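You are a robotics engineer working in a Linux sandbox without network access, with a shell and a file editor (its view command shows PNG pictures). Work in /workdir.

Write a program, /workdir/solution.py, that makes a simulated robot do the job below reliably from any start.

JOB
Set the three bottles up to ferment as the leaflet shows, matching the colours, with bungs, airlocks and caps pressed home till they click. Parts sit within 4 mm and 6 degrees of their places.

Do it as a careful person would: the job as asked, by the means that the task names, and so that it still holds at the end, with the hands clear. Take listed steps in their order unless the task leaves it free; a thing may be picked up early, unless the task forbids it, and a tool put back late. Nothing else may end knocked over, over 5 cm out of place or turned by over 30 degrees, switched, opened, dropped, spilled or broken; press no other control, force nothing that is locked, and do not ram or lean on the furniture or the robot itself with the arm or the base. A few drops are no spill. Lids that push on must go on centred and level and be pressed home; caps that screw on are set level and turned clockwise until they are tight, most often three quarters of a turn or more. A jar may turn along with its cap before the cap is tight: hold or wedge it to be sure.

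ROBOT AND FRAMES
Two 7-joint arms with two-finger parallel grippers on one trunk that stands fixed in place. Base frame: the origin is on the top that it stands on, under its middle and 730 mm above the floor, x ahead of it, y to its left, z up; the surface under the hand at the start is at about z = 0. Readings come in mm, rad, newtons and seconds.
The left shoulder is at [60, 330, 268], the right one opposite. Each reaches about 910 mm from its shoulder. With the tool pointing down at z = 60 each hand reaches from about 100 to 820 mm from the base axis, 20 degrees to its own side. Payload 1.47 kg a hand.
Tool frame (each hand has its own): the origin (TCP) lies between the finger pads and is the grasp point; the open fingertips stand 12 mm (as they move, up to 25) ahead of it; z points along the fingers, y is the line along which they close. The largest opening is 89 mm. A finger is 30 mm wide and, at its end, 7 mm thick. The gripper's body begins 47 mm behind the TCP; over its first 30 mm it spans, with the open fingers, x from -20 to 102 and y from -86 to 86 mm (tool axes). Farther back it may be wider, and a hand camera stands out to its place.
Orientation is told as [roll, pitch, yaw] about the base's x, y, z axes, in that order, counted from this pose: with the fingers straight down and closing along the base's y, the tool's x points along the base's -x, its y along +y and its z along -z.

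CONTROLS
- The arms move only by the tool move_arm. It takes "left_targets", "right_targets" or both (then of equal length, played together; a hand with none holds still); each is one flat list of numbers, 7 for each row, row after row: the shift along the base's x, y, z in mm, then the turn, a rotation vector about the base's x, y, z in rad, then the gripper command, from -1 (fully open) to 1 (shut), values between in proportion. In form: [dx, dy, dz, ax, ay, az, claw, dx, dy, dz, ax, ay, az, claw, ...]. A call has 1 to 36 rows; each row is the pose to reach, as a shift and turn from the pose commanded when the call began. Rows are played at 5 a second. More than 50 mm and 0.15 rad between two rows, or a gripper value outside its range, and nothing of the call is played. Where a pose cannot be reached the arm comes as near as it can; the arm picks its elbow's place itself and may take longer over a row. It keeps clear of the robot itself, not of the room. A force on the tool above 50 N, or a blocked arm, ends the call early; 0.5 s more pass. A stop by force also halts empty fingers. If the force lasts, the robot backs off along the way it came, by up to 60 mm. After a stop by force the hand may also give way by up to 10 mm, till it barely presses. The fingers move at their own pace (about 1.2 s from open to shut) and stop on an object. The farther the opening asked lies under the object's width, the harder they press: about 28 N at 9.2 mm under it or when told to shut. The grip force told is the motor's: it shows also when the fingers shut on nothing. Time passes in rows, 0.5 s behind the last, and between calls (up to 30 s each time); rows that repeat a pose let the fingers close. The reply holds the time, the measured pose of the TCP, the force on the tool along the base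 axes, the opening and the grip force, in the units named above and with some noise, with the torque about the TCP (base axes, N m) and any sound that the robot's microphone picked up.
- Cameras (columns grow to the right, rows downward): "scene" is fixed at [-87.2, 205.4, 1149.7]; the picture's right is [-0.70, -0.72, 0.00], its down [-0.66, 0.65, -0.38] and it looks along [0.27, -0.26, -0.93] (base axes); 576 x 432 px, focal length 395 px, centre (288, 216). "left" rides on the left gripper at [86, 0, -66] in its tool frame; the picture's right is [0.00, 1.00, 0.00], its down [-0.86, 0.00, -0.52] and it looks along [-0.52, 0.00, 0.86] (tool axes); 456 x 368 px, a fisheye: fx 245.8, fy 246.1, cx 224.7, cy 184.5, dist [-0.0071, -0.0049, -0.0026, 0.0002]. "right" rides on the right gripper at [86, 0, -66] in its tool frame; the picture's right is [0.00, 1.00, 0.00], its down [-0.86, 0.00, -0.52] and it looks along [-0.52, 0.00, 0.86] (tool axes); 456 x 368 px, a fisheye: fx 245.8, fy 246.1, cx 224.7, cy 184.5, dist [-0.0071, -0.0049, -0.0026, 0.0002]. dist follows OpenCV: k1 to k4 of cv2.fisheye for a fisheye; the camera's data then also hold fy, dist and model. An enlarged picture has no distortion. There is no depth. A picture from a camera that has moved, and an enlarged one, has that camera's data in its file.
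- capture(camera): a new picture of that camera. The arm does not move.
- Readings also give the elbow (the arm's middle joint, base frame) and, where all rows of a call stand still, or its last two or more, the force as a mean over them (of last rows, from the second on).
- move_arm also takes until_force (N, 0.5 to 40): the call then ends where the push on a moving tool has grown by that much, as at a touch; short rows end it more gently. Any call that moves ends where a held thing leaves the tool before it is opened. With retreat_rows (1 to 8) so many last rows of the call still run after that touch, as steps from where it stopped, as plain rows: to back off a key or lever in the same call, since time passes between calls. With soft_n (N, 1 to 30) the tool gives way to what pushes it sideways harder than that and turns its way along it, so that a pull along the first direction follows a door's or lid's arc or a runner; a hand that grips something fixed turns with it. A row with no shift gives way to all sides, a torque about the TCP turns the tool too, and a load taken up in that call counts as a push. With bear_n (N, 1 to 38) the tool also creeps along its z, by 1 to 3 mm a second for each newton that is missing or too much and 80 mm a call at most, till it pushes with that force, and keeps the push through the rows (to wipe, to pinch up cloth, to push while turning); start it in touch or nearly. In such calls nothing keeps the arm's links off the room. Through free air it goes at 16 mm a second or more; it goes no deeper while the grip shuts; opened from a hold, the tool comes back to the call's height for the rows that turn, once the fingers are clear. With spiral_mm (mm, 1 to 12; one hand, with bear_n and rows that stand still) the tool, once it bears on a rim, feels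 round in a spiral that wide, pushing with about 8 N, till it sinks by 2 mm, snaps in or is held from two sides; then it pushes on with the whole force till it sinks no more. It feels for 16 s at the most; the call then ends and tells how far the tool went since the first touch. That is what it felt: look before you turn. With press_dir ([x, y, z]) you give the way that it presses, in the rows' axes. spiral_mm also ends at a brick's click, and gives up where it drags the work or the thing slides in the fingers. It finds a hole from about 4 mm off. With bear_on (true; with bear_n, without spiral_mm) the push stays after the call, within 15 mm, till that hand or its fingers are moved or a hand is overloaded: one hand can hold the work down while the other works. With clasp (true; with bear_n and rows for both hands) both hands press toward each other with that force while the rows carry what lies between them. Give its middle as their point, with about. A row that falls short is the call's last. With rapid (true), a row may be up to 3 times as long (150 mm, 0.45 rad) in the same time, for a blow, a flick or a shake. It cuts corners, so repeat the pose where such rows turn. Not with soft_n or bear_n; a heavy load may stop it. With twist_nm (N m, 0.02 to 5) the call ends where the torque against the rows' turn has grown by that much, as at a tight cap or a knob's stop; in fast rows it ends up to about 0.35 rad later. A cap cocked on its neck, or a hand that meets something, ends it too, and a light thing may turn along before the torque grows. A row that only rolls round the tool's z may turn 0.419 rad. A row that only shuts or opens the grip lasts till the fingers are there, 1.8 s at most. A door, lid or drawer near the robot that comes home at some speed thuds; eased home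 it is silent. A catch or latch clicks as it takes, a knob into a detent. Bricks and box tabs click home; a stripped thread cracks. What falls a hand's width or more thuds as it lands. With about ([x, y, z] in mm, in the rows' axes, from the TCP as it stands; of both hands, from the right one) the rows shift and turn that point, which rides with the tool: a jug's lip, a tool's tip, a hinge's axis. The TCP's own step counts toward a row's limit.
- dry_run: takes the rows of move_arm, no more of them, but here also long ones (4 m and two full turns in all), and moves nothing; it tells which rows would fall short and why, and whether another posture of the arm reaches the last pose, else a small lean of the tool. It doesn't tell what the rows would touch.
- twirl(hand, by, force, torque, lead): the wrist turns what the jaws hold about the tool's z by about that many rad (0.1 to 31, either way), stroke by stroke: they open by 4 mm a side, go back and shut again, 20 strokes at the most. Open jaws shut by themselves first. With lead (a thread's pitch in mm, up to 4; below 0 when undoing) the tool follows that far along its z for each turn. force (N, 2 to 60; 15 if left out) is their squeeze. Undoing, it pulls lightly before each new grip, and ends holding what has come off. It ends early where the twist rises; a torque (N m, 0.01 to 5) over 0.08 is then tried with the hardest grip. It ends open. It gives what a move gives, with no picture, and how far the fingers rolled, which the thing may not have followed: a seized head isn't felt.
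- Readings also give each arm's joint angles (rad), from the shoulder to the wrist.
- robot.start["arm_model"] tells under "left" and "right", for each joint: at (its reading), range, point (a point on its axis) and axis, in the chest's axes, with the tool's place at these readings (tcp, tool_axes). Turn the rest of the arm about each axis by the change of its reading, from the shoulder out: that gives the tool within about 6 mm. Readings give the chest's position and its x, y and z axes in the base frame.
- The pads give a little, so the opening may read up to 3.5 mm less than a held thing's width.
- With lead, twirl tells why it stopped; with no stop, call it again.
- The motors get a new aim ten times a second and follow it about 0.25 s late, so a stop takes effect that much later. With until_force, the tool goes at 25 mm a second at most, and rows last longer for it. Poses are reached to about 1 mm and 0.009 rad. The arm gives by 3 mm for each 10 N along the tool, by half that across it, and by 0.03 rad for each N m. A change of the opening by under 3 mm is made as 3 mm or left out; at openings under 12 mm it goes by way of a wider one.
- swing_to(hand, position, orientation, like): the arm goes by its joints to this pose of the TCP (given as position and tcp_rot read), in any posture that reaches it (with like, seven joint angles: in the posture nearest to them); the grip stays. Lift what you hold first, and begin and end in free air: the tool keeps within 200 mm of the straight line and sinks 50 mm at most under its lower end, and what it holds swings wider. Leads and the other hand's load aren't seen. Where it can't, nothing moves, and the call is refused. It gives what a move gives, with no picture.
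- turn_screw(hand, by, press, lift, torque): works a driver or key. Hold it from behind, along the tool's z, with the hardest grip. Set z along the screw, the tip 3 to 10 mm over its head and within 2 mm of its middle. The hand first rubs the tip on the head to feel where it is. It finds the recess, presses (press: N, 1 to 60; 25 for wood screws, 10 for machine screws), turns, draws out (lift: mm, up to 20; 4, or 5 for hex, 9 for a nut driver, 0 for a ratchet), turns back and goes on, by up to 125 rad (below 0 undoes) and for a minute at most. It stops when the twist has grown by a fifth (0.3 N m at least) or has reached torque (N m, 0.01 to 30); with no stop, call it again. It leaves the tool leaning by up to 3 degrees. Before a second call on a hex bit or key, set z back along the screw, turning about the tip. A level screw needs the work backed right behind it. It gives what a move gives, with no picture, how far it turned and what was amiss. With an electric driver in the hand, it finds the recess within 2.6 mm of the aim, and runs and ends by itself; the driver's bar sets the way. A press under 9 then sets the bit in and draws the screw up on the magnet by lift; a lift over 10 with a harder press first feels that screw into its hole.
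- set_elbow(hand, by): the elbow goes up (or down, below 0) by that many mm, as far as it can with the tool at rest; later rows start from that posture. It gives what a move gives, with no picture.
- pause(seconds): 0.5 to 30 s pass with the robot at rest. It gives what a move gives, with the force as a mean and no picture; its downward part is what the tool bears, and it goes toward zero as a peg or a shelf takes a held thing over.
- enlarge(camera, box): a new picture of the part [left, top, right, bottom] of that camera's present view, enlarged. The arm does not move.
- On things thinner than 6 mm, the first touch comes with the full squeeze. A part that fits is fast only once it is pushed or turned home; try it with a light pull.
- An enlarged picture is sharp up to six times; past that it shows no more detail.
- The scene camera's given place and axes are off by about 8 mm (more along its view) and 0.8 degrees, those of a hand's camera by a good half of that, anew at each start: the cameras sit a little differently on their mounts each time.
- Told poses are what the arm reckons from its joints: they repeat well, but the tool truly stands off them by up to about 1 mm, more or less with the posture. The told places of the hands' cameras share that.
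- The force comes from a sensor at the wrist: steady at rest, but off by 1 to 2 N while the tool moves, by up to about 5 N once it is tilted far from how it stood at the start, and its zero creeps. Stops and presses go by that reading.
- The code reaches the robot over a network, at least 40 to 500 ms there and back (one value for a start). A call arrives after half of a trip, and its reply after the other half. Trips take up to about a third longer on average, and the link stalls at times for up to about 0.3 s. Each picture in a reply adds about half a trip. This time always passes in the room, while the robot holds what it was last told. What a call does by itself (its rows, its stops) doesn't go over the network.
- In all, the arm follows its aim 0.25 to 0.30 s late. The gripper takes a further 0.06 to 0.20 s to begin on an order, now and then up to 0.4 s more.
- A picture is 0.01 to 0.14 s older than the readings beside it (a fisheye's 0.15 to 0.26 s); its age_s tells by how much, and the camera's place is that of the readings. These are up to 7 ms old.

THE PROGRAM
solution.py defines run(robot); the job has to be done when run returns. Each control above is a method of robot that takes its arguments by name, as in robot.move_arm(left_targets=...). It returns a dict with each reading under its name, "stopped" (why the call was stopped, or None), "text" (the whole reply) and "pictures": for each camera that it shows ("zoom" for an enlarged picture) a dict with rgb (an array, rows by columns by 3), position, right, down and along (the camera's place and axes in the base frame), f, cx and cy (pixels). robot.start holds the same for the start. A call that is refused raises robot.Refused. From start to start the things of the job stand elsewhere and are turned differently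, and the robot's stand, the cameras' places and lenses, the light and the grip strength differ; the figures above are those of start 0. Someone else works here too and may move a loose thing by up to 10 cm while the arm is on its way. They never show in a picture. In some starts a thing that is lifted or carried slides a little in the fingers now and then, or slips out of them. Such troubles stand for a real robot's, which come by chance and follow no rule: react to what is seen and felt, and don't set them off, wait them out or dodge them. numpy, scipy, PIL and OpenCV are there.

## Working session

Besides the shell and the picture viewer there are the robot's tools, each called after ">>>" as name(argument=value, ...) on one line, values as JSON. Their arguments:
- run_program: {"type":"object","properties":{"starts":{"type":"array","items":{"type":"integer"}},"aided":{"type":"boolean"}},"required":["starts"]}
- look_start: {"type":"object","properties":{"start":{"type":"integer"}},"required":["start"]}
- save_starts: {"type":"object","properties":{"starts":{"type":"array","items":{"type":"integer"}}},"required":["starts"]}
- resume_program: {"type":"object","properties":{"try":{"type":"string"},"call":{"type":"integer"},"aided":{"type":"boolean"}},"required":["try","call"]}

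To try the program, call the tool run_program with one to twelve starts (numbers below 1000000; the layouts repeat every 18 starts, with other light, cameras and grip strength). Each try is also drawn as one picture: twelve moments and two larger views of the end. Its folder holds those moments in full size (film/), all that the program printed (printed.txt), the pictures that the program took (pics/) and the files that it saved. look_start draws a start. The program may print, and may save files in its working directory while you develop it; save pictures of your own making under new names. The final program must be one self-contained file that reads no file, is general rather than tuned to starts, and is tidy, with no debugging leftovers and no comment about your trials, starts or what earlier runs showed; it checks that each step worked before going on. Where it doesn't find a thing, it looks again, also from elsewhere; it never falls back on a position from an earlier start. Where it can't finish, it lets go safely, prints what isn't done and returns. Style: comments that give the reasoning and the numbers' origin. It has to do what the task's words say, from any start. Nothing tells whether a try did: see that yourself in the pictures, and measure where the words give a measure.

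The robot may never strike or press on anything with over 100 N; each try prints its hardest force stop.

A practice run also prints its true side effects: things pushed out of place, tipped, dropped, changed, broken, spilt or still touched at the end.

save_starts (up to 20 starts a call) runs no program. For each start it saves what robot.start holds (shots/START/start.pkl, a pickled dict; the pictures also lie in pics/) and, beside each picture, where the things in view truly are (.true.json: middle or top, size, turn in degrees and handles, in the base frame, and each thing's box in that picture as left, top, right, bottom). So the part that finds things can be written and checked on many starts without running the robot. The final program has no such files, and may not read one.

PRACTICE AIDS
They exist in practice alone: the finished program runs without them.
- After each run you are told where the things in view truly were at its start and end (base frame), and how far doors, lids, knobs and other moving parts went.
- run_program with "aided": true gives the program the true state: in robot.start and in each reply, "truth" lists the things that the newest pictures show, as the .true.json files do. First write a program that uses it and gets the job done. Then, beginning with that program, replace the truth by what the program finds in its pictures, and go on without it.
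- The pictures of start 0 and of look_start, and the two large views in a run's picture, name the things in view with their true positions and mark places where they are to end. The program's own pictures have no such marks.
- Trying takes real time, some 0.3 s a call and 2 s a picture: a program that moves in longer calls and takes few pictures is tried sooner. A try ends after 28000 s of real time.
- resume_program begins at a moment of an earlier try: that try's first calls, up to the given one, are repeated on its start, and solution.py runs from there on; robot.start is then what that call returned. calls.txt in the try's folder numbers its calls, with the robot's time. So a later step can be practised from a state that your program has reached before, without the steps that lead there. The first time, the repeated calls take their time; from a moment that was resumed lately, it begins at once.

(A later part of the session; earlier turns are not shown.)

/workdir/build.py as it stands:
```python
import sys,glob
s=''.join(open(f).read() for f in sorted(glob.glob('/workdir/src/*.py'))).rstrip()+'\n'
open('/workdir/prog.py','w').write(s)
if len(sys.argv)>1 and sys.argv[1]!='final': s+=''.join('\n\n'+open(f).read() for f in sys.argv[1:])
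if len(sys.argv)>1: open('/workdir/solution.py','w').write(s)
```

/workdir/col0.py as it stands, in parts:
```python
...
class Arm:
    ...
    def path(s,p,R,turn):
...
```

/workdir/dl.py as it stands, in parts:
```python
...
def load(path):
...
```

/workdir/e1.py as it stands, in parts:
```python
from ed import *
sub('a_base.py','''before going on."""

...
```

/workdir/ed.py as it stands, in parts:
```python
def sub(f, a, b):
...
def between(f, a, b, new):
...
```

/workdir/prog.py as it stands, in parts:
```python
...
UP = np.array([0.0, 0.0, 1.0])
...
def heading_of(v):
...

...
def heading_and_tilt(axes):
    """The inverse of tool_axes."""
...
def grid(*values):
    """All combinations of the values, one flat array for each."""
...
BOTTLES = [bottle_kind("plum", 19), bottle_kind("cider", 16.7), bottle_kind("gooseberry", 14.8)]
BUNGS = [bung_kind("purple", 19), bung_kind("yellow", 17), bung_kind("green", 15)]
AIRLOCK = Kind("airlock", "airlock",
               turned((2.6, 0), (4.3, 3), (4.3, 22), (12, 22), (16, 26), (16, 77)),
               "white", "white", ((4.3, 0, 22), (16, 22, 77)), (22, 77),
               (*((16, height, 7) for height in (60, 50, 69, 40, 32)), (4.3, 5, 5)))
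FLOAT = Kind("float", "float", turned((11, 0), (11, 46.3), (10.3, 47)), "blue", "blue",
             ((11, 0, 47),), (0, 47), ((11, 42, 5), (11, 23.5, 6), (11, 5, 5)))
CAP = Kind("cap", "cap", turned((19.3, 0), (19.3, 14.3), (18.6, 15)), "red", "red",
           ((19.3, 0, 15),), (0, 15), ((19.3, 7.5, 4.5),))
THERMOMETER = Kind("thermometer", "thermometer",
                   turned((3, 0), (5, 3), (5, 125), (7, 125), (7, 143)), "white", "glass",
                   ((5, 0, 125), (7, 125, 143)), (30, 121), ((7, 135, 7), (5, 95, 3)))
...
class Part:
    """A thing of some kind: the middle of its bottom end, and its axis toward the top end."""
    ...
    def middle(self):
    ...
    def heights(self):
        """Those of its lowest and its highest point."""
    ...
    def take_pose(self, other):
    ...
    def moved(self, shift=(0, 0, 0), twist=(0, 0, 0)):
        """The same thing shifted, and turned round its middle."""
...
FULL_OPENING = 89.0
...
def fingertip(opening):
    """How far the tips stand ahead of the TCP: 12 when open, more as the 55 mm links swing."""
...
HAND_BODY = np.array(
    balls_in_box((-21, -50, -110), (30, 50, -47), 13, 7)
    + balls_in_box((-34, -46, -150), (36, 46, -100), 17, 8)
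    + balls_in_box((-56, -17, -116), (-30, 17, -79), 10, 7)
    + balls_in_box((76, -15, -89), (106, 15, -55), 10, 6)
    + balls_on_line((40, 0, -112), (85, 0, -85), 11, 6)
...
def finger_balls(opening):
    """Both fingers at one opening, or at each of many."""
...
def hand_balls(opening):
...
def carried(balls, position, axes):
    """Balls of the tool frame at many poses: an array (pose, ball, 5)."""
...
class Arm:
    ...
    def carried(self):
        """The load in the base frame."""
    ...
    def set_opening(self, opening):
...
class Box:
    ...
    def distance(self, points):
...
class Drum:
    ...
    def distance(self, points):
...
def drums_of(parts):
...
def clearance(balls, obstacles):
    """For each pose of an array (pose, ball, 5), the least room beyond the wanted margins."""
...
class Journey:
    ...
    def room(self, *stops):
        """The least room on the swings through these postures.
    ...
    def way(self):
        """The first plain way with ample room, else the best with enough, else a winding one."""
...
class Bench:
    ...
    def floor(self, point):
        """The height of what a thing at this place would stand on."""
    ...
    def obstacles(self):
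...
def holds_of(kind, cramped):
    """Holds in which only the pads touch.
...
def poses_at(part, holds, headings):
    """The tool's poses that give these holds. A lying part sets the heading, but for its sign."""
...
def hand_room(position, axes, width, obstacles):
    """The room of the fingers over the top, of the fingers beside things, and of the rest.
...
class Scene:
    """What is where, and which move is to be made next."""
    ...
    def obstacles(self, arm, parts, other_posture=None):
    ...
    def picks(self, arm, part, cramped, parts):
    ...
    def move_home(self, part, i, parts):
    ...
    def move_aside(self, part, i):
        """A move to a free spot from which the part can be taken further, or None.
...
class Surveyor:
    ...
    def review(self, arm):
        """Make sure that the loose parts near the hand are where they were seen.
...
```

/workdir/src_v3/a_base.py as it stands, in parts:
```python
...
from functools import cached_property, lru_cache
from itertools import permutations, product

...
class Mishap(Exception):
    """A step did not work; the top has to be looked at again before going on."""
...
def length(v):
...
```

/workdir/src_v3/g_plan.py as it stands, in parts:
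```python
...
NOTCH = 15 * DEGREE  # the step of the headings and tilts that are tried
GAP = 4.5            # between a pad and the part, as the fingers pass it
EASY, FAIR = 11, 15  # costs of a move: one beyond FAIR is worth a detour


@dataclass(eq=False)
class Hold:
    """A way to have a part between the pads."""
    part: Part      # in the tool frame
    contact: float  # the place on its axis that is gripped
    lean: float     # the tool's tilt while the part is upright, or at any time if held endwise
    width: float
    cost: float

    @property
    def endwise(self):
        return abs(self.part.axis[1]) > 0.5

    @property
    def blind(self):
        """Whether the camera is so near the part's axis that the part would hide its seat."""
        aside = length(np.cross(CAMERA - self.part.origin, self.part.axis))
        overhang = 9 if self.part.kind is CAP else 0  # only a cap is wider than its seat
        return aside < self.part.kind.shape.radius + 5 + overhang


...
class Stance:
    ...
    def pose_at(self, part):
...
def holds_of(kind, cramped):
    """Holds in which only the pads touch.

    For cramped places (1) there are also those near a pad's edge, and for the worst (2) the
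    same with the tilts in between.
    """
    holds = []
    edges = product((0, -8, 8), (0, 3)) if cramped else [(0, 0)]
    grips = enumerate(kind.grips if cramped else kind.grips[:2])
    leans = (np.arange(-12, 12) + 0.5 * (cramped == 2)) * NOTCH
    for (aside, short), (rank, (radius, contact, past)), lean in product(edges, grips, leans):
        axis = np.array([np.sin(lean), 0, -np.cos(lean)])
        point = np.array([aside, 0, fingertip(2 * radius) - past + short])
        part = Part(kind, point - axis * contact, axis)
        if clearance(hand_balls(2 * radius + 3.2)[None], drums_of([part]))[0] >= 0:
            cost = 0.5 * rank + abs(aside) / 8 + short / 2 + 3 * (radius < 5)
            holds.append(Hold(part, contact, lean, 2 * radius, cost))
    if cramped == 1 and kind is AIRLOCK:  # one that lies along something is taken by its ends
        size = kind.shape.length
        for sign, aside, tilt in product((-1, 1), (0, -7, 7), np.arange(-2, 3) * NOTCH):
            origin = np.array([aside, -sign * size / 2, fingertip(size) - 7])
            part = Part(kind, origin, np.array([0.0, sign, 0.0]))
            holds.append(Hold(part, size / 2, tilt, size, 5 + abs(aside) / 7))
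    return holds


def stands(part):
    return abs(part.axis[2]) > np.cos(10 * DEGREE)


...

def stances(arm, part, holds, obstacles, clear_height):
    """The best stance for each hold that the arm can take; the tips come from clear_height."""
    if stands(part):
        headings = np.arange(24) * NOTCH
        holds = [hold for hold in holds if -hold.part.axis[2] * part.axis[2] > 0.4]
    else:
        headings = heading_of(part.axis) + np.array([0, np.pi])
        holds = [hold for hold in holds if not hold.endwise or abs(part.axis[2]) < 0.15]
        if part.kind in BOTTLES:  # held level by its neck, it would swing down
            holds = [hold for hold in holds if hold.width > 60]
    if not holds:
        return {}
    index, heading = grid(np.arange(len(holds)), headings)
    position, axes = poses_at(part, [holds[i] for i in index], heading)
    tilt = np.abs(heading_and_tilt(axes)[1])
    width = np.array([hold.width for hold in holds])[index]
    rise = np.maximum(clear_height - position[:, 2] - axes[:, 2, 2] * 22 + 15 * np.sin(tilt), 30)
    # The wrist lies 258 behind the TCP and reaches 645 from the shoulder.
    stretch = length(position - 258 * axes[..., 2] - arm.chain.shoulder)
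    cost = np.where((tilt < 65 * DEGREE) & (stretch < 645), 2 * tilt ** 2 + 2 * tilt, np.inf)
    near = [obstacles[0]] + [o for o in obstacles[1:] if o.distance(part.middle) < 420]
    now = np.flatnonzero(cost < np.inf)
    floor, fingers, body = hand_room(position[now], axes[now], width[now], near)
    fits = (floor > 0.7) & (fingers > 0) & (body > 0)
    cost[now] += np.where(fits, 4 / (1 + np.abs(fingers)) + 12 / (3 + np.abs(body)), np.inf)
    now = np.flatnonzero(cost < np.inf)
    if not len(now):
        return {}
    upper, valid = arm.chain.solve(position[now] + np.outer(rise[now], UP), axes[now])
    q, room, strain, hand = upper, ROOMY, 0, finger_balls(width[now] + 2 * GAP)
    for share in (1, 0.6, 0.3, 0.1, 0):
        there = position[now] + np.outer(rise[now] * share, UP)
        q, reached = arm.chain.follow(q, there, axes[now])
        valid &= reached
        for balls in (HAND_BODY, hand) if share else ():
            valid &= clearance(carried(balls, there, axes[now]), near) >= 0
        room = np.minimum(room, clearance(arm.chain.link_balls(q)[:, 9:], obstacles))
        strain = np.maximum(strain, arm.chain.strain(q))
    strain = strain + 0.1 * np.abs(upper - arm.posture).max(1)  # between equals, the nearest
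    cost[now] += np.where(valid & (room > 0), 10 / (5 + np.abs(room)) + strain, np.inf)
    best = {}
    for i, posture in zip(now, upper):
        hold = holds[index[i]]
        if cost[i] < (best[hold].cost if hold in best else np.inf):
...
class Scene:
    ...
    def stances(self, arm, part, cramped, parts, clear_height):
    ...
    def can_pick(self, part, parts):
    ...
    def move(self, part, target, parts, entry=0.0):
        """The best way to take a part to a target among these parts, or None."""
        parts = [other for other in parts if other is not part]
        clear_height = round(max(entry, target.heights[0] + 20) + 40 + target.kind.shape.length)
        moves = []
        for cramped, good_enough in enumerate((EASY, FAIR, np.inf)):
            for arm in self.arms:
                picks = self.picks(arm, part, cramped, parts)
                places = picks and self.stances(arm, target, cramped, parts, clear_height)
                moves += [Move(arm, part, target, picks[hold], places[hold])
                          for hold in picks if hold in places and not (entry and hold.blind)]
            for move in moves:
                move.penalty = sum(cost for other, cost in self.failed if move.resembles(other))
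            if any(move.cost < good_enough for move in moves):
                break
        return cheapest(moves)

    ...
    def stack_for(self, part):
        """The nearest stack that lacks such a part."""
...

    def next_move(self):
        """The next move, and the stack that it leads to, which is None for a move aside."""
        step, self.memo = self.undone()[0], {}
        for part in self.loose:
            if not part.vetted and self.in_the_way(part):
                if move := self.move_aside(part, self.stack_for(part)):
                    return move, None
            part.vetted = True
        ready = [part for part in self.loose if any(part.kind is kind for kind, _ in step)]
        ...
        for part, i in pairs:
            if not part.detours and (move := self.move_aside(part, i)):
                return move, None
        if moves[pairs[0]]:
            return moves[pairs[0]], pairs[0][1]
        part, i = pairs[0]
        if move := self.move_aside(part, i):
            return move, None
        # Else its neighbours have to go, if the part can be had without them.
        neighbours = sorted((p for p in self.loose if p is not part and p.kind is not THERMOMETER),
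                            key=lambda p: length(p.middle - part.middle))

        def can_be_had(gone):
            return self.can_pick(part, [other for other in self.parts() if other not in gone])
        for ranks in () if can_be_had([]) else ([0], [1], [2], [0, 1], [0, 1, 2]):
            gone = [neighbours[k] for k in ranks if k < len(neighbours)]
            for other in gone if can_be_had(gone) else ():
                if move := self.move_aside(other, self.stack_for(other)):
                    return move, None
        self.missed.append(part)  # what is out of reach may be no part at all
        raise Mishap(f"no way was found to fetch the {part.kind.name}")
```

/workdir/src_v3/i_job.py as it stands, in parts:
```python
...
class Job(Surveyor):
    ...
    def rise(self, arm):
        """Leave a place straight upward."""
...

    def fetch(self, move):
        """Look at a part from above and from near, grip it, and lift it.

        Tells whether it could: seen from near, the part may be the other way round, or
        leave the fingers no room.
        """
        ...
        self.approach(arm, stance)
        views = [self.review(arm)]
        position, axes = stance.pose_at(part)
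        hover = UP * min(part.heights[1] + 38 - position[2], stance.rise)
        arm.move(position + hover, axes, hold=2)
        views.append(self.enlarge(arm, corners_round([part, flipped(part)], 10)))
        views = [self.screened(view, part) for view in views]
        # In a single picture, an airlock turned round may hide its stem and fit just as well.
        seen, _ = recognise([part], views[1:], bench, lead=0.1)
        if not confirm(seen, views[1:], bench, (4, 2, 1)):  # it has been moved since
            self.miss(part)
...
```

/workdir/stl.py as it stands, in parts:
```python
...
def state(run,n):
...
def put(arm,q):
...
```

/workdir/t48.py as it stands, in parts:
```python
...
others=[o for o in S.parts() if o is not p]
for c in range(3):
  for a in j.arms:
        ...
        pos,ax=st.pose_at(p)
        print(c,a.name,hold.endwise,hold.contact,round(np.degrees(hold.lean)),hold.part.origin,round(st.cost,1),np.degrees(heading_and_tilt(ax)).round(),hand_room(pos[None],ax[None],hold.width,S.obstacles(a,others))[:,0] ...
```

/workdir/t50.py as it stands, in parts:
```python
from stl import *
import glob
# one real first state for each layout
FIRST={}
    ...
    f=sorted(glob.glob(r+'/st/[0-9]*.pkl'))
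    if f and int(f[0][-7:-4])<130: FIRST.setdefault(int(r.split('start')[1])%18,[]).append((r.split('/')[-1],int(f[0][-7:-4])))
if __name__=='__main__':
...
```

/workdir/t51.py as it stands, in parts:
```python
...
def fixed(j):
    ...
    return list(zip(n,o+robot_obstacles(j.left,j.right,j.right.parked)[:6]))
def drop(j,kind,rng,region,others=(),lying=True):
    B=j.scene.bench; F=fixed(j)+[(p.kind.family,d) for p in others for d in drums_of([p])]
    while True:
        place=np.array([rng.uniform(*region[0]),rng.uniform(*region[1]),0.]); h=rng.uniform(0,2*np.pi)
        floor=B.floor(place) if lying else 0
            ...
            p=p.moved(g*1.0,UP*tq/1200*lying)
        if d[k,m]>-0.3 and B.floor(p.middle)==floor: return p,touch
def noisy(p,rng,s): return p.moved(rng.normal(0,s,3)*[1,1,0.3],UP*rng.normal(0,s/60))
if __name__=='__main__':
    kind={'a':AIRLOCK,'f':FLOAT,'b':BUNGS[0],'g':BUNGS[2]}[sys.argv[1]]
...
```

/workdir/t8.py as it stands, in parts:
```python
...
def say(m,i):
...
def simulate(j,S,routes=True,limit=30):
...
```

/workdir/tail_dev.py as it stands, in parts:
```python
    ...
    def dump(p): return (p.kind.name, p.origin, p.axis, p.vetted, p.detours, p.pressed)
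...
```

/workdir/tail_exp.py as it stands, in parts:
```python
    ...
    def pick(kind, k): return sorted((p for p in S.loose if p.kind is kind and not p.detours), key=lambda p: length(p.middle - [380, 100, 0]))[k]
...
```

```bash
cd /workdir && sed -i 's/if f and int(f\[0\]\[-7:-4\])<130:/if f and 90<int(f[0][-7:-4])<130 and os.path.exists(r+"\/st\/start.pkl"):/; s/^import glob/import glob,os/' t50.py && cat > t52.py <<'E'
# collect airlock cases; draw those without a pick
from t51 import *
import prog
kind={'a':AIRLOCK,'f':FLOAT,'b':BUNGS[0],'g':BUNGS[2]}[sys.argv[1]]; N=int(sys.argv[2]); tiles=[]; tot=0; lvs=[]
LV=getattr(prog,'CRAMPED',range(3))
for L in range(18):
    j=state(*FIRST[L][0]); S=j.scene; B=S.bench; rng=np.random.default_rng(L); th=[p for p in S.loose if p.kind is THERMOMETER]; n=0
    while n<N:
        p,touch=drop(j,kind,rng,((110,B.middle[0]+170),(B.middle[1]-520,B.middle[1]+150)),th)
        if touch=='-' and rng.uniform()>0.1: continue
        n+=1; tot+=1; p=noisy(p,rng,1.3); S.loose=th+[p]; S.memo={}
        lv=next((c for c in LV if any(S.picks(a,p,c,th) for a in j.arms)),None); lvs.append(lv)
        if lv is not None: continue
        holds=holds_of(kind,1); idx,hd=grid(np.arange(len(holds)),heading_of(p.axis)+np.array([0,np.pi]))
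        pos,ax=poses_at(p,[holds[i] for i in idx],hd); w=np.array([h.width for h in holds])[idx]
        R=hand_room(pos,ax,w,S.obstacles(j.right,th)); R[:,np.abs(heading_and_tilt(ax)[1])>1.1]=-99; end=np.array([h.endwise for h in holds])[idx]
        txt=[' '.join('%.0f'%v for v in R[:,np.where(m,R.min(0),-999).argmax()]) for m in (~end,end) if m.any()]
        X,Y=np.meshgrid(p.middle[0]+110-np.arange(220),p.middle[1]+110-np.arange(220),indexing='ij'); c=np.full((220,220,3),255,np.uint8)
        for z,g in ((5,200),(15,170),(30,110)):
            for _,o in fixed(j): c[o.distance(np.dstack([X,Y,0*X+z]))<0]=g
        for d in drums_of([p]+th): c[d.distance(np.dstack([X,Y,0*X+d.centre[2]]))<0]=(200,80,0)
        for k,t in enumerate([f'{L} {p.middle[0]:.0f},{p.middle[1]:.0f},{p.middle[2]:.0f}']+txt): cv2.putText(c,t,(3,15+17*k),0,0.5,(0,0,255),1)
        c[-1]=0; c[:,-1]=0; tiles.append(c)
print(tot,{v:lvs.count(v) for v in set(lvs)})
tiles=tiles[:32]+[np.zeros((220,220,3),np.uint8)]*(-len(tiles[:32])%8)
if tiles: cv2.imwrite('v/nopick.png',np.vstack([np.hstack(tiles[i:i+8]) for i in range(0,len(tiles),8)]))
E
OMP_NUM_THREADS=1 timeout 560 python3 t52.py a 50
```

```text
900 {0: 615, 1: 252, None: 31, 2: 2}
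```

View /workdir/v/nopick.png

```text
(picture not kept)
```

```bash
cd /workdir && export OMP_NUM_THREADS=1 && (python3 t8.py 0 1 2 3 4 5 6 7 8 > v/plan_old_a.txt 2>&1 &) ; timeout 575 python3 t8.py 9 10 11 12 13 14 15 16 17 > v/plan_old_b.txt 2>&1; cut -c1-400 v/plan_old_a.txt v/plan_old_b.txt; cat ed.py; grep -n "GAP\|hand_room\|can_pick" src/*.py | cut -c1-150
```

```text
0 89s airL>(595,30,90):5h69 airL>(395,230,90):2 pluL>0:2 cidL>1:2 gooR>2:2 yelR>1:2 greR>2:3 purR>0:4/15,15 airL>0:8/45,-45 airR>1:9/45,-45 airR>2:11/30,-60 floL>0:5 floR>2:6/-15,-15h42~0s floR>1:7/-15,-15h42 capL>2:4~1s capL>0:12/-30,-30h7.5 capR>(170,-145,0):12/-38,-38h7.5 capL>1:3~1s theR>3:3/-15,-15
1 74s gooL>2:2 cidL>1:2 pluL>0:2 yelL>1:3 greL>2:3 purL>0:6/-15,-15 airR>0:9/43,-45 airL>2:9/45,-45h60 airR>1:12/45,-45h69 floR>2:4 floL>0:4 floR>1:6/-15,-15h42 capR>1:3 capL>2:4 capL>0:6/15,15h7.5 theR>3:3/-15,-15
2 107s airR>(170,30,90):7h38.5 pluL>0:2 gooL>2:2 cidL>1:5/-15,-15 purR>0:3 yelR>1:3 greR>2:4/-15,-15 airL>1:10/45,-45 airL>0:11/30,-60 airR>(570,80,90):11/30,30h50 airL>2:8/45,-45 floL>1:4 floL>0:4 floR>2:5 capL>0:3 capR>1:5 capR>2:7/-15,-15h7.5 theR>3:3/-15,-15
3 68s pluL>0:2 cidL>1:3 gooL>2:4 greL>2:3 yelR>1:4/15,15~1s purL>0:6/-15,-15 airR>1:8/45,-45 airR>2:10/45,-45h60 airL>0:13/30,-60h50 floL>0:4 floR>2:5 floL>1:13/-30,-30h42 capL>0:3 capL>1:3 capL>2:11/-30,-30h7.5 theR>3:3/-15,-15
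4 90s gooR>2:2 cidL>1:2 pluL>0:4/-15,-15 greR>2:3 yelR>1:4/-15,-15 purR>0:10/30,30~1s~2s airR>1:11/-30,60 airR>2:15/-30,60h50 airR>(470,30,90):13h38.5 airL>0:8/45,-45 floR>0:4 floR>1:6/-15,-15h42 floR>2:13/-30,-30h42 capR>0:3 capR>1:7/-15,-15h7.5 capR>2:13/-30,-30h7.5 theR>3:3/-15,-15
5 112s pluL>0:2 cidR>1:2 gooL>2:3 greL>2:3 yelL>1:3 purL>0:3 airR>2:10/45,-45h60 airR>0:12/30,-60 airR>(170,5,90):7/15,15h50 airL>1:9/45,-45 floL>0:4 floR>1:4 floR>2:4 capR>2:3 capL>0:5 capR>1:7/-15,-15h7.5 theR>3:3/-15,-15
9 135s airL>(545,305,90):3 pluL>0:3 cidL>1:3 gooL>2:3 yelL>1:3 purL>0:3 greR>2:10/-30,-30~0s airL>0:7/45,-45 airR>1:13/-30,60 airL>(395,-195,90):7h32 airR>2:8/45,-45 floL>0:4 floL>1:4 floR>2:7/-15,-15h42 capR>2:3 capR>1:3 capL>0:12/-30,-30h7.5 theL>3:3/-15,-15
10 161s pluL>0:2 gooL>2:2 cidL>1:3 greL>2:3 purL>0:5 yelR>1:11/-30,-30~0s airR>2:9/45,-45 airL>(570,230,90):5h32 airL>0:10/60,-30h60 airR>(195,130,90):2~0s airR>1:12/-30,60~0s floR>2:4 floL>0:4 floR>1:7/-15,-15h42~0s capR>2:3 capL>0:6/-15,-15h7.5 capL>1:11/-30,-30h7.5 theL>3:3/-15,-15
11 111s pluL>0:2 cidL>1:4/-15,-15 gooL>2:5/-15,-15 yelR>1:3 greR>2:4 purR>0:5/15,15 airL>0:11/45,-45h69 airR>1:11/-30,60 airL>(220,-120,90):3h50 airL>2:11/45,-45h40~1s~4s floL>1:4 floL>2:4 floL>0:4 capL>0:3 capL>1:3 capL>2:3 theR>3:3/-15,-15
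12 112s cidL>1:2 pluL>0:2 gooL>2:4 purL>0:3 greR>2:3 yelR>1:5/-15,-15 airR>2:10/45,-45h50 airL>0:11/30,-60 airL>(570,255,90):5/-15,-15h50 airL>1:9/45,-45h69 floL>0:4 floL>1:6/-15,-15h42 floR>2:6/-15,-15h42 capR>2:3 capL>0:5 capL>1:5/-15,-15h7.5 theL>3:3/-15,-15
def sub(f, a, b):
    f = '/workdir/src/' + f if '/' not in f and f[1] == '_' else f
    s = open(f).read()
    assert s.count(a) == 1, (f, a, s.count(a))
    open(f, 'w').write(s.replace(a, b))
def between(f, a, b, new):
    f = '/workdir/src/' + f if '/' not in f and f[1] == '_' else f
    s = open(f).read(); assert s.count(a) == 1, (f, a, s.count(a)); i = s.index(a); j = s.index(b, i + 1) if b else len(s)
    open(f, 'w').write(s[:i] + new + s[j:])
src/g_plan.py:4:GAP = 4.5            # between a pad and the part, as the fingers pass it
src/g_plan.py:89:def hand_room(position, axes, width, obstacles):
src/g_plan.py:95:    fingers = np.hstack([closed, carried(finger_balls(width + 2 * GAP), position, axes)])
src/g_plan.py:122:    floor, fingers, body = hand_room(position[now], axes[now], width[now], near)
src/g_plan.py:129:    q, room, strain, hand = upper, ROOMY, 0, finger_balls(width[now] + 2 * GAP)
src/g_plan.py:244:    def can_pick(self, part, parts):
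src/g_plan.py:299:        if part.detours >= 5 or not self.can_pick(part, present):
src/g_plan.py:338:        return not self.can_pick(part, self.parts_before(part.kind))
src/g_plan.py:376:            return self.can_pick(part, [other for other in self.parts() if other not in gone])
src/i_job.py:45:        arm.set_opening(hold.width + 2 * GAP)
src/i_job.py:67:        if hand_room(position[None], axes[None], hold.width, self.obstacles(arm, part)).min() < -1:
src/i_job.py:172:        move.arm.set_opening(move.pick.hold.width + 2 * GAP)
src/i_job.py:310:                    arm.set_opening(min(arm.opening + 2 * GAP, FULL_OPENING))
```

```bash
cd /workdir && export OMP_NUM_THREADS=1 && (python3 t8.py 13 14 15 16 17 > v/plan_old_c.txt 2>&1 &) ; sleep 8; cat > e11.py <<'E'
from ed import *
f='g_plan.py'
sub(f,'''EASY, FAIR = 11, 15  # costs of a move: one beyond FAIR is worth a detour
''','''EASY, FAIR = 11, 15  # costs of a move: one beyond FAIR is worth a detour
# Holds for ever more cramped places: how far off the middle of a pad (30 wide) they have the
# part, by how much the tips stop short, the tilts' offset in notches, and the share of the
# usual gap and margins that they keep. The last is for a part that can be had in no other way.
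CRAMPED = [((0,), (0,), 0, 1), ((0, -8, 8), (0, 3), 0, 1), ((0, -8, 8), (0, 3), 0.5, 1),
           ((0, -6, 6, -11, 11), (0, 5), 0, 0.5)]
WEDGED = len(CRAMPED) - 1
''')
sub(f,'''    width: float
    cost: float

    @property
    def endwise(self):''','''    width: float
    cost: float
    care: float = 1.0  # the share of the usual gap and margins that it keeps

    @property
    def opening(self):
        """That of the fingers as they pass the part."""
        return self.width + 2 * GAP * self.care

    @property
    def endwise(self):''')
between(f,'''    """Holds in which only the pads touch.
''','''def stands(part):''','''    """Holds in which only the pads touch, for one degree of CRAMPED."""
    asides, shorts, offset, care = CRAMPED[cramped]
    holds, size = [], kind.shape.length
    for aside, short in product(asides, shorts):
        cost = abs(aside) / 8 + short / 2 + 16 * (1 - care)
        grips = enumerate(kind.grips if cramped else kind.grips[:2])
        for (rank, (radius, contact, past)), lean in product(grips, np.arange(-12, 12) + offset):
            axis = np.array([np.sin(lean * NOTCH), 0, -np.cos(lean * NOTCH)])
            point = np.array([aside, 0, fingertip(2 * radius) - max(past - short, 1.5)])
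            part = Part(kind, point - axis * contact, axis)
            if clearance(hand_balls(2 * radius + 3.2)[None], drums_of([part]))[0] >= 0:
                holds.append(Hold(part, contact, lean * NOTCH, 2 * radius,
                                  cost + 0.5 * rank + 3 * (radius < 5), care))
        if cramped and size + 2 * GAP < FULL_OPENING:  # one that lies along something: by its ends
            for sign, tilt in product((-1, 1), (np.arange(-3, 4) + offset) * NOTCH):
                origin = np.array([aside, -sign * size / 2, fingertip(size) - 7 + short])
                part = Part(kind, origin, np.array([0.0, sign, 0.0]))
                holds.append(Hold(part, size / 2, tilt, size, cost + 5, care))
    return holds


''')
between(f,'def hand_room(','def stances(','''def hand_room(position, axes, width, care, obstacles):
    """The room of the fingers over the top, of the fingers beside things, and of the rest.

    The first obstacle is the top. The tips reach lowest once they have closed.
    """
    closed, opened, body = (carried(balls, position, axes) for balls in
                            (finger_balls(width), finger_balls(width + 2 * GAP * care), HAND_BODY))
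    share = [1, 1, 1, 1, care]
    return np.array([clearance(closed, obstacles[:1]),
                     clearance(np.hstack([closed, opened]) * share, obstacles[1:]),
                     clearance(body * share, obstacles)])


''')
sub(f,'''    width = np.array([hold.width for hold in holds])[index]
''','''    width, care = np.array([hold.width for hold in holds])[index], holds[0].care
''')
sub(f,"hand_room(position[now], axes[now], width[now], near)","hand_room(position[now], axes[now], width[now], care, near)")
sub(f,"finger_balls(width[now] + 2 * GAP)\n","finger_balls(width[now] + 2 * GAP * care)\n")
sub(f,"valid &= clearance(carried(balls, there, axes[now]), near) >= 0","valid &= clearance(carried(balls * [1, 1, 1, 1, care], there, axes[now]), near) >= 0")
sub(f,'''    def can_pick(self, part, parts):
        parts = [other for other in parts if other is not part]
        return any(self.picks(arm, part, cramped, parts)
                   for cramped, arm in product(range(3), self.arms))
''','''    def can_pick(self, part, parts, wedged=False):
        parts = [other for other in parts if other is not part]
        return any(self.picks(arm, part, cramped, parts)
                   for cramped, arm in product(range(WEDGED + wedged), self.arms))
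''')
sub(f,'''        moves = []
        for cramped, good_enough in enumerate((EASY, FAIR, np.inf)):
''','''        moves, degrees = [], enumerate((EASY, FAIR, np.inf))
        for cramped, good_enough in degrees if self.can_pick(part, parts) else [(WEDGED, np.inf)]:
''')
sub(f,"not self.can_pick(part, present):","not self.can_pick(part, present, True):")
sub(f,"return self.can_pick(part, [other for other in self.parts() if other not in gone])","return self.can_pick(part, [other for other in self.parts() if other not in gone], True)")
f='i_job.py'
sub(f,"arm.set_opening(hold.width + 2 * GAP)","arm.set_opening(hold.opening)")
sub(f,"move.arm.set_opening(move.pick.hold.width + 2 * GAP)","move.arm.set_opening(move.pick.hold.opening)")
sub(f,'''        if hand_room(position[None], axes[None], hold.width, self.obstacles(arm, part)).min() < -1:
''','''        room = hand_room(position[None], axes[None], hold.width, hold.care,
                         self.obstacles(arm, part))
        if room.min() < -1:
''')
E
python3 e11.py && python3 build.py && awk 'length>100' src/*.py; sed -i 's/hand_room(pos,ax,w,S/hand_room(pos,ax,w,holds[0].care,S/; s/^LV=.*/LV=range(len(CRAMPED))/; s/holds=holds_of(kind,1)/holds=holds_of(kind,3)/' t52.py; sed -i 's/hold.width,S.obst/hold.width,hold.care,S.obst/; s/for c in range(3)/for c in range(4)/' t48.py; python3 t48.py 037_start436 326 | head -30; timeout 500 python3 t52.py a 50
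```

```text
[ 426.7 -396.    15.9] [-8.  99.7 -0. ] leaflet [ 538.1 -350.7    4. ] -1.0941982302992077
0 [-106.7  -85.8   11.9]
22 [-108.8  -63.9   11.9]
77 [-114.3   -9.1   11.9]
2 right True 38.5 7 [ -8.  -38.5   9.4] 6.5 [-175.    7.] [7.5 3.  1.1]
2 right True 38.5 7 [ -8.  -38.5  12.4] 5.6 [-175.    7.] [10.4  4.5  2.3]
3 right True 38.5 -15 [-11.  -38.5   9.4] 5.2 [-175.  -15.] [2.2 5.2 1.5]
3 right True 38.5 -15 [-11.  -38.5  14.4] 4.8 [-175.  -15.] [7.  9.1 1.9]
900 {0: 615, 1: 253, None: 12, 2: 4, 3: 16}
```

View /workdir/v/nopick.png

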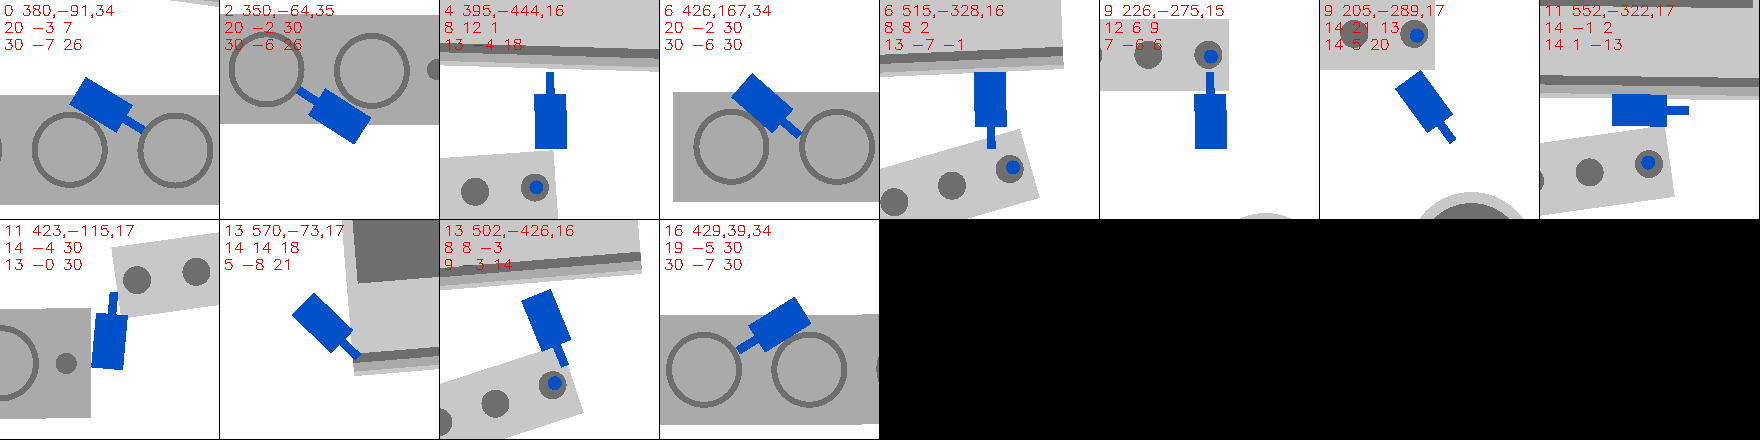

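```bash
cd /workdir && export OMP_NUM_THREADS=1; grep -h "next_move.*thermometer" runs/*/log.txt | awk '{print $(NF-2)}' | sort | uniq -c; grep -h "next_move.*thermometer" runs/*/log.txt | grep -E "None|contact 95" | cut -c1-220; cat > t53.py <<'E'
from t51 import *
from t8 import say
j=state('037_start436',326); S=j.scene; B=S.bench; rng=np.random.default_rng(0)
p0=[p for p in S.loose if p.kind is AIRLOCK][0]; th=[p for p in S.loose if p.kind is THERMOMETER][0]; rest=[p for p in S.loose if p not in (p0,th)]; L0=B.leaflet
print(th.origin,th.axis*100)
res=[]
for k in range(60):
    p=p0.moved(rng.normal(0,1,3)*[1,1,.3],UP*rng.normal(-0.01,0.025)); t=th.moved(rng.normal(0,1.3,3)*[1,1,.3]); d=rng.normal(0,1,3)*[1,1,0]
    B.leaflet=[replace(b,centre=b.centre+d) for b in L0]; S.loose=rest+[p,t]; S.memo={}; o=[x for x in S.parts() if x is not p]
    res.append(next((c for c in range(4) if any(S.picks(a,p,c,o) for a in j.arms)),None))
print({v:res.count(v) for v in set(res)})
B.leaflet=L0; S.loose=rest+[p0,th]; S.memo={}; t=time.time(); m=S.move_aside(th,3); print('thermometer aside',m and say(m,None),m and (m.pick.hold.part.origin,m.pick.hold.contact),time.time()-t)
for k in range(8):
    p,_=drop(j,THERMOMETER,rng,((170,450),(-450,100)),rest); S.loose=rest+[p]; S.memo={}; t=time.time()
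    m=S.move_home(p,3,S.parts()); m2=None if m else S.move_aside(p,3); print(p.middle,m and say(m,3),m2 and say(m2,None),round(time.time()-t))
E
timeout 550 python3 t53.py
```

```text
     42 135
      2 95
[1118] == next_move 7s right thermometer [ 420.1 -367.2    7.2] -> None [ 470. -195.    7.] cost 2.3 head/tilt [array([-59.,  -0.]), array([70.,  0.])] contact 95 hc 0.5
[1138] == next_move 3s right thermometer [ 470.  -194.8    6.4] -> 3 [390.3  29.   89.5] cost 15.9 head/tilt [array([70., 53.]), array([-165.,  -38.])] contact 95 hc 3.0
[ 321.27 -428.38   11.72] [  0.  -0. 100.]
{None: 6, 1: 17, 2: 23, 3: 14}
thermometer aside theR>(545,-45,90):9/-60,30h95 (array([74.27,  0.  , 69.35]), 95) 14.501614093780518
[395.69 -82.18   7.05] None theL>(545,30,90):3h95 16
[208.29 -84.97   7.05] None theL>(545,30,90):15h135 22
[206.9  -70.89   7.05] theR>3:18/52,-38h95 None 4
[426.23 -36.65   7.05] theR>3:16/52,-38h95 None 4
[ 424.65 -435.97    7.05] None None 0
[235.51 -49.37  25.05] theR>3:19/30,-60h95 None 3
[ 202.79 -313.96    7.05] theR>3:20/38,-52h95 None 2
[ 391.01 -347.93    7.05] None theR>(545,30,90):7h95 15
```

```bash
cd /workdir && export OMP_NUM_THREADS=1; grep -n "itertools" src/a_base.py; cat > e12.py <<'E'
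from ed import *
f='g_plan.py'
between(f,'''        # Else its neighbours have to go''','''        self.missed.append(part)''','''        if move := self.make_room(part):
            return move, None
''')
sub(f,'''    def next_move(self):''','''    def make_room(self, part):
        """A move aside of a neighbour, if the part can only be had without it, or None."""
        def can_be_had(gone):
            return self.can_pick(part, [p for p in self.parts() if p not in gone], wedged=True)
        near = sorted((other for other in self.loose if other is not part),
                      key=lambda other: length((other.middle - part.middle)[:2]))[:4]
        groups = [gone for count in (1, 2, 3) for gone in combinations(near, count)]
        groups.sort(key=lambda gone: any(p.kind is THERMOMETER for p in gone))  # best left upright
        for gone in () if can_be_had(()) else filter(can_be_had, groups):
            for other in gone:
                if move := self.move_aside(other, self.stack_for(other)):
                    return move
        return None

    def next_move(self):''')
sub(f,"not self.can_pick(part, present, True):","not self.can_pick(part, present, wedged=True):")
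sub(f,"    for share in (1, 0.6, 0.3, 0.1, 0):\n","    for share in DESCENT:\n")
sub(f,"WEDGED = len(CRAMPED) - 1\n","WEDGED = len(CRAMPED) - 1\nDESCENT = np.array([1, 0.6, 0.3, 0.1, 0])  # where the hand's way down to a part is checked\n")
sub('a_base.py',"from itertools import ","from itertools import combinations, ")
f='i_job.py'
sub(f,'''    def fetch(self, move):''','''    def has_room(self, move):
        """Whether the hand still fits round the part and on its way down, by the latest sight."""
        hold, (position, axes) = move.pick.hold, move.pick.pose_at(move.part)
        way = position + np.outer(move.pick.rise * DESCENT, UP)
        return hand_room(way, np.array([axes] * len(way)), hold.width, hold.care,
                         self.obstacles(move.arm, move.part)).min() > -1

    def fetch(self, move):''')
sub(f,'''        views = [self.review(arm)]
        position, axes = stance.pose_at(part)
        hover = UP * min(part.heights[1] + 38 - position[2], stance.rise)
        arm.move(position + hover, axes, hold=2)
''','''        views = [self.review(arm)]
        position, axes = stance.pose_at(part)
        hover = UP * min(part.heights[1] + 38 - position[2], stance.rise)
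        tight = hold.care < 1 or not self.has_room(move)
        if arm.move(position + hover, axes, hold=2, until_force=6 if tight else None):
            raise Mishap(f"the hand met something over the {part.kind.name}")
''')
sub(f,'''        position, axes = stance.pose_at(part)
        room = hand_room(position[None], axes[None], hold.width, hold.care,
                         self.obstacles(arm, part))
        if room.min() < -1:
            self.rise(arm)
            return False
''','''        if not self.has_room(move):
            self.rise(arm)
            return False
        position, axes = stance.pose_at(part)
''')
E
python3 e12.py && python3 build.py && awk 'length>100' src/*.py; cat > t54.py <<'E'
# planner on random layouts drawn like the known ones
from t51 import *
from t8 import simulate
import traceback
def pool():
    if os.path.exists('v/pool.pkl'): return pickle.load(open('v/pool.pkl','rb'))
    P={}
    for L in range(18):
        S=state(*FIRST[L][0]).scene
        for p in S.loose: P.setdefault(p.kind.family,[]).append((p.middle-S.bench.middle)[:2])
    pickle.dump(P,open('v/pool.pkl','wb')); return P
def layout(seed):
    rng=np.random.default_rng(seed); j=state(*FIRST[seed%18][0]); S=j.scene; B=S.bench; P=pool()
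    S.loose=[p for p in S.loose if p.kind is THERMOMETER]
    for kind in BOTTLES+BUNGS+[FLOAT]*3+[CAP]*3+[AIRLOCK]*3:
        while True:
            c=B.middle[:2]+P[kind.family][rng.integers(len(P[kind.family]))]+rng.normal(0,25,2); r=kind.shape.radius
            if c[0]<45: continue
            if kind is AIRLOCK:
                if min(length(c-f[:2]) for f in B.feet)<135 or B.floor(np.append(c,0))==12 or min(o.distance(np.append(c,3)) for _,o in fixed(j) if _ in ('base','mast','ring'))<3: continue
                try: p,_=drop(j,kind,rng,((c[0]-6,c[0]+6),(c[1]-6,c[1]+6)),S.loose,tries=3)
                except StopIteration: continue
                break
            p=Part(kind,np.append(c,0.))
            if min(o.distance(np.append(c,5)) for _,o in fixed(j))>r+14 and min(length(c-f[:2]) for f in B.feet)>r+95 and all(length((o.middle-p.middle)[:2])>r+o.kind.shape.radius+22 for o in S.loose): break
        S.loose.append(p)
    for p in S.loose: p.take_pose(noisy(p,rng,0.8) if p.kind is AIRLOCK else p)
    for a in j.arms: put(a,a.parked)
    return j,S
if __name__=='__main__':
    for seed in (range(*map(int,sys.argv[2:])) if sys.argv[1]=='r' else map(int,sys.argv[1:])):
        t=time.time()
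        try: j,S=layout(seed); out=simulate(j,S)
        except Exception: out=['CRASH',traceback.format_exc()]
        print(seed,'%.0fs'%(time.time()-t),*out,flush=True)
E
sed -i 's/others=(),lying=True):/others=(),lying=True,tries=10**9):/; s/^    while True:\n        place=/XX/' t51.py; python3 - <<'E'
s=open('/workdir/t51.py').read()
s=s.replace("    while True:\n        place=","    for _ in range(tries):\n        place=").replace("return p,touch\n","return p,touch\n    raise StopIteration\n")
open('/workdir/t51.py','w').write(s)
E
cut -c1-420 v/plan_old_a.txt | tail -n 3; cut -c1-420 v/plan_old_c.txt; pgrep -af t8.py; nohup sh -c 'python3 t8.py 0 1 2 3 4 5 6 7 8 > v/plan_new_a.txt 2>&1; python3 t54.py r 0 200 2 > v/rand_a.txt 2>&1' >/dev/null 2>&1 &
cd /workdir; OMP_NUM_THREADS=1 nohup sh -c 'python3 t8.py 9 10 11 12 13 14 15 16 17 > v/plan_new_b.txt 2>&1; python3 t54.py r 1 200 2 > v/rand_b.txt 2>&1' >/dev/null 2>&1 &
sleep 2
```

```text
16:from itertools import permutations, product
6 128s pluL>0:2 cidL>1:2 gooL>2:2 purL>0:3 yelL>1:3 greR>2:10/-30,-30~0s airR>0:9/45,-45 airR>2:12/43,-45h40 airL>(570,130,90):4/15,15 airL>1:8/45,-45 floL>0:4 floR>2:4 floR>1:4 capR>2:3 capR>1:3 capL>0:3 theR>3:3/-15,-15
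7 156s airL>(220,5,90):9/-60,30 pluL>0:2 gooL>2:2 cidR>1:2 yelL>1:3 greR>2:3 purR>0:5/15,15 airL>1:9/45,-45 airR>2:10/51,-38 airL>0:12/30,-60h50 floR>1:4 floR>2:7/-15,-15h42 floL>0:12/-30,-30h42~0s capR>2:3 capL>0:5h7.5 capL>1:12/-30,-30h7.5 theR>3:3/-15,-15
8 158s airR>(295,-420,90):9h5 gooL>2:2 pluL>0:4 cidL>1:4/-15,-15 yelL>1:2 purL>0:3 greL>2:4/-15,-15 airL>1:8/45,-45 airL>0:12/30,-60h50 airR>(295,-420,90):5/-15,-15 airL>2:8/45,-45 floL>1:4 floL>0:5 floR>2:6/-15,-15h42 capR>0:3 capR>2:3 capR>1:8/-15,-15h7.5 theR>3:3/-15,-15
13 175s cidL>1:2 pluL>0:2 gooL>2:2 purL>0:3 yelR>1:4/15,15 greR>2:10/30,30 airR>1:10/45,-45h60 airL>0:14/30,-60h50 airR>(220,-95,90):5 airR>2:11/45,-45 floR>2:4 floR>1:4 floL>0:4 capR>1:3 capL>0:4~0s capR>2:4 theR>3:3/-15,-15
14 142s pluL>0:2 gooL>2:2 cidL>1:5/-15,-15 greR>2:3 purL>0:3 yelL>1:4 airR>1:10/45,-45 airR>2:12/45,-45h40~2s airR>(220,-20,90):5/-15,-15 airR>0:8/45,-45 floL>0:4 floR>2:5 floR>1:6/-15,-15h42 capR>1:3 capR>2:3 capL>0:12/-30,-30h7.5~1s theR>3:3/-15,-15
15 77s airL>(495,255,90):8h38.5 gooL>2:2 cidL>1:2 pluL>0:3 greL>2:3 yelL>1:3 purL>0:6/15,15 airL>0:7/45,-45 airR>1:9/45,-45 airR>2:14/30,-60h50 floL>1:4 floL>2:4 floL>0:8/-15,-15h42 capL>0:3 capR>2:3 capL>1:6/15,15h7.5 theR>3:3/-15,-15
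16 130s pluL>0:2 gooL>2:4/-15,-15 cidL>1:4/-15,-15 yelL>1:2 greL>2:3 purR>0:3 airR>2:12/45,-30h40 airL>1:12/-30,60h50 airL>(220,80,90):3/-15,-15 airR>0:11/30,-60 floR>1:4 floL>0:4 floR>2:5h42 capR>2:3 capL>1:3 capL>0:5/15,15h7.5 theR>3:3/-15,-15
```

```bash
cd /workdir; for i in $(seq 400); do [ -s v/rand_a.txt ] && [ -s v/rand_b.txt ] && break; sleep 10; done; echo ready
```

```text
Still running in the background as job /tmp/bash_jobs.1000/d76be496b686 (pid 13395).
```

```bash
cd /workdir; cat > cmp.py <<'E'
import glob,re
def rd(p): return {l.split()[0]:(l.split()[1],[re.sub(r'~\d+s','',w) for w in l.split()[2:]]) for f in glob.glob(p) for l in open(f)}
o,n=rd('v/plan_old_*'),rd('v/plan_new_*')
for k in sorted(n,key=int):
    print(k,o.get(k,['?'])[0],n[k][0],'same' if k in o and o[k][1]==n[k][1] else f"OLD {[w for w in o.get(k,[0,[]])[1] if w not in n[k][1]]} NEW {[w for w in n[k][1] if w not in o.get(k,[0,[]])[1]]}")
E
python3 cmp.py | cut -c1-400; cut -c1-300 v/rand_?.txt
```

```text
0 89s 128s same
1 74s 80s same
2 107s 117s same
3 68s 71s same
4 90s 111s same
5 112s 130s same
6 128s 106s same
7 156s 115s same
8 158s 128s same
9 135s 179s same
10 161s 174s same
11 111s 116s same
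12 112s 117s same
13 175s 123s same
14 142s 93s same
15 77s 83s same
16 130s 136s same
0 128s airL>(520,105,90):2 gooL>2:2 cidR>1:2 pluR>0:3/-15,-15 yelR>1:3 greR>2:3 purR>0:3 airL>0:8/45,-45 airR>1:12/-30,60 airR>(520,30,90):14/7,7h5 airL>2:8/45,-45 floR>2:4 floL>1:4 floL>0:6/-15,-15h42~0s~0s capR>1:3 capR>2:8/15,15h7.5 capL>0:12/-30,-30h7.5~0s theR>3:3/-15,-15
```

```bash
cd /workdir; cat > tail_a.py <<'E'
RESUMES = [('037_start436', 316, False)]
_cp = Scene.can_pick
def _can_pick(s, part, parts, wedged=False):
    if part.kind is AIRLOCK and part.middle[1] < -350 and not wedged: return False
    return _cp(s, part, parts, wedged)
Scene.can_pick = _can_pick
_und = Scene.undone
Scene.undone = lambda s: [st for st in _und(s) if st[0][0] is AIRLOCK]
E
cat > tail_b.py <<'E'
RESUMES = [('037_start436', 316, False)]
_pk = Scene.picks
def _picks(s, arm, part, cramped, parts):
    if part.kind is AIRLOCK and part.middle[1] < -350 and any(p.kind is THERMOMETER and stands(p) for p in parts): return {}
    return _pk(s, arm, part, cramped, parts)
Scene.picks = _picks
E
python3 build.py tail_dev.py tail_a.py; sed -n 314,318p runs/037_start436/calls.txt; python3 -c "
import pickle; print(pickle.load(open('runs/037_start436/st/316.pkl','rb'))['readings']['t'])"
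```

```text
314 466.6 s move_arm
315 471.6 s move_arm
316 473.0 s move_arm
317 492.5 s move_arm
318 494.3 s swing_to
473.0
```

>>> resume_program(try="037_start436", call=316)

```text
start 436: the program ran to its end; ended at 599 s after 59 calls; force stops 0; side effects: none; picture: runs/038_start436/film.png
truly, at the start (base frame, mm): plum wine bottle middle [190.0, 403.0, 75.0], turned 1.0 degrees; airlock float middle [49.0, 101.0, 24.0], turned -137.0 degrees; cider bottle middle [464.0, 193.0, 75.0], turned 132.0 degrees; airlock float middle [161.0, 124.0, 24.0], turned 58.0 degrees; gooseberry wine bottle middle [406.0, 87.0, 75.0], turned 43.0 degrees; airlock float middle [177.0, -316.0, 24.0], turned 162.0 degrees; thermometer middle [320.0, -430.0, 84.0], turned -86.0 degrees; purple bung middle [114.0, 209.0, 15.0], turned -46.0 degrees; airlock middle [394.0, -27.0, 16.0], turned -12.0 degrees; dust cap middle [77.0, -216.0, 8.0], turned 125.0 degrees; yellow bung middle [107.0, 35.0, 15.0], turned 23.0 degrees; airlock middle [149.0, -236.0, 16.0], turned -38.0 degrees; dust cap middle [222.0, -456.0, 8.0], turned -68.0 degrees; green bung middle [183.0, 38.0, 15.0], turned -97.0 degrees; airlock middle [427.0, -397.0, 16.0], turned -176.0 degrees; dust cap middle [395.0, -295.0, 8.0], turned -169.0 degrees
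truly, at the end (base frame, mm): plum wine bottle middle [290.0, 105.0, 93.0], turned -14.0 degrees; airlock float middle [49.0, 101.0, 24.0], turned -137.0 degrees; cider bottle middle [290.0, 0.0, 93.0], turned 132.0 degrees; airlock float middle [161.0, 124.0, 24.0], turned 58.0 degrees; gooseberry wine bottle middle [290.0, -106.0, 93.0], turned 43.0 degrees; airlock float middle [177.0, -316.0, 24.0], turned 162.0 degrees; thermometer middle [320.0, -430.0, 84.0], turned -86.0 degrees; purple bung middle [290.0, 105.0, 169.0], turned 158.0 degrees; airlock middle [290.0, 105.0, 201.0], turned -57.0 degrees; dust cap middle [77.0, -216.0, 8.0], turned 125.0 degrees; yellow bung middle [290.0, 0.0, 169.0], turned 38.0 degrees; airlock middle [290.0, -106.0, 201.0], turned 80.0 degrees; dust cap middle [222.0, -456.0, 8.0], turned -68.0 degrees; green bung middle [290.0, -106.0, 169.0], turned -158.0 degrees; airlock middle [290.0, 0.0, 201.0], turned -111.0 degrees; dust cap middle [395.0, -295.0, 8.0], turned -169.0 degrees
taking the airlock aside
taking the airlock to the yellow ring
done
```

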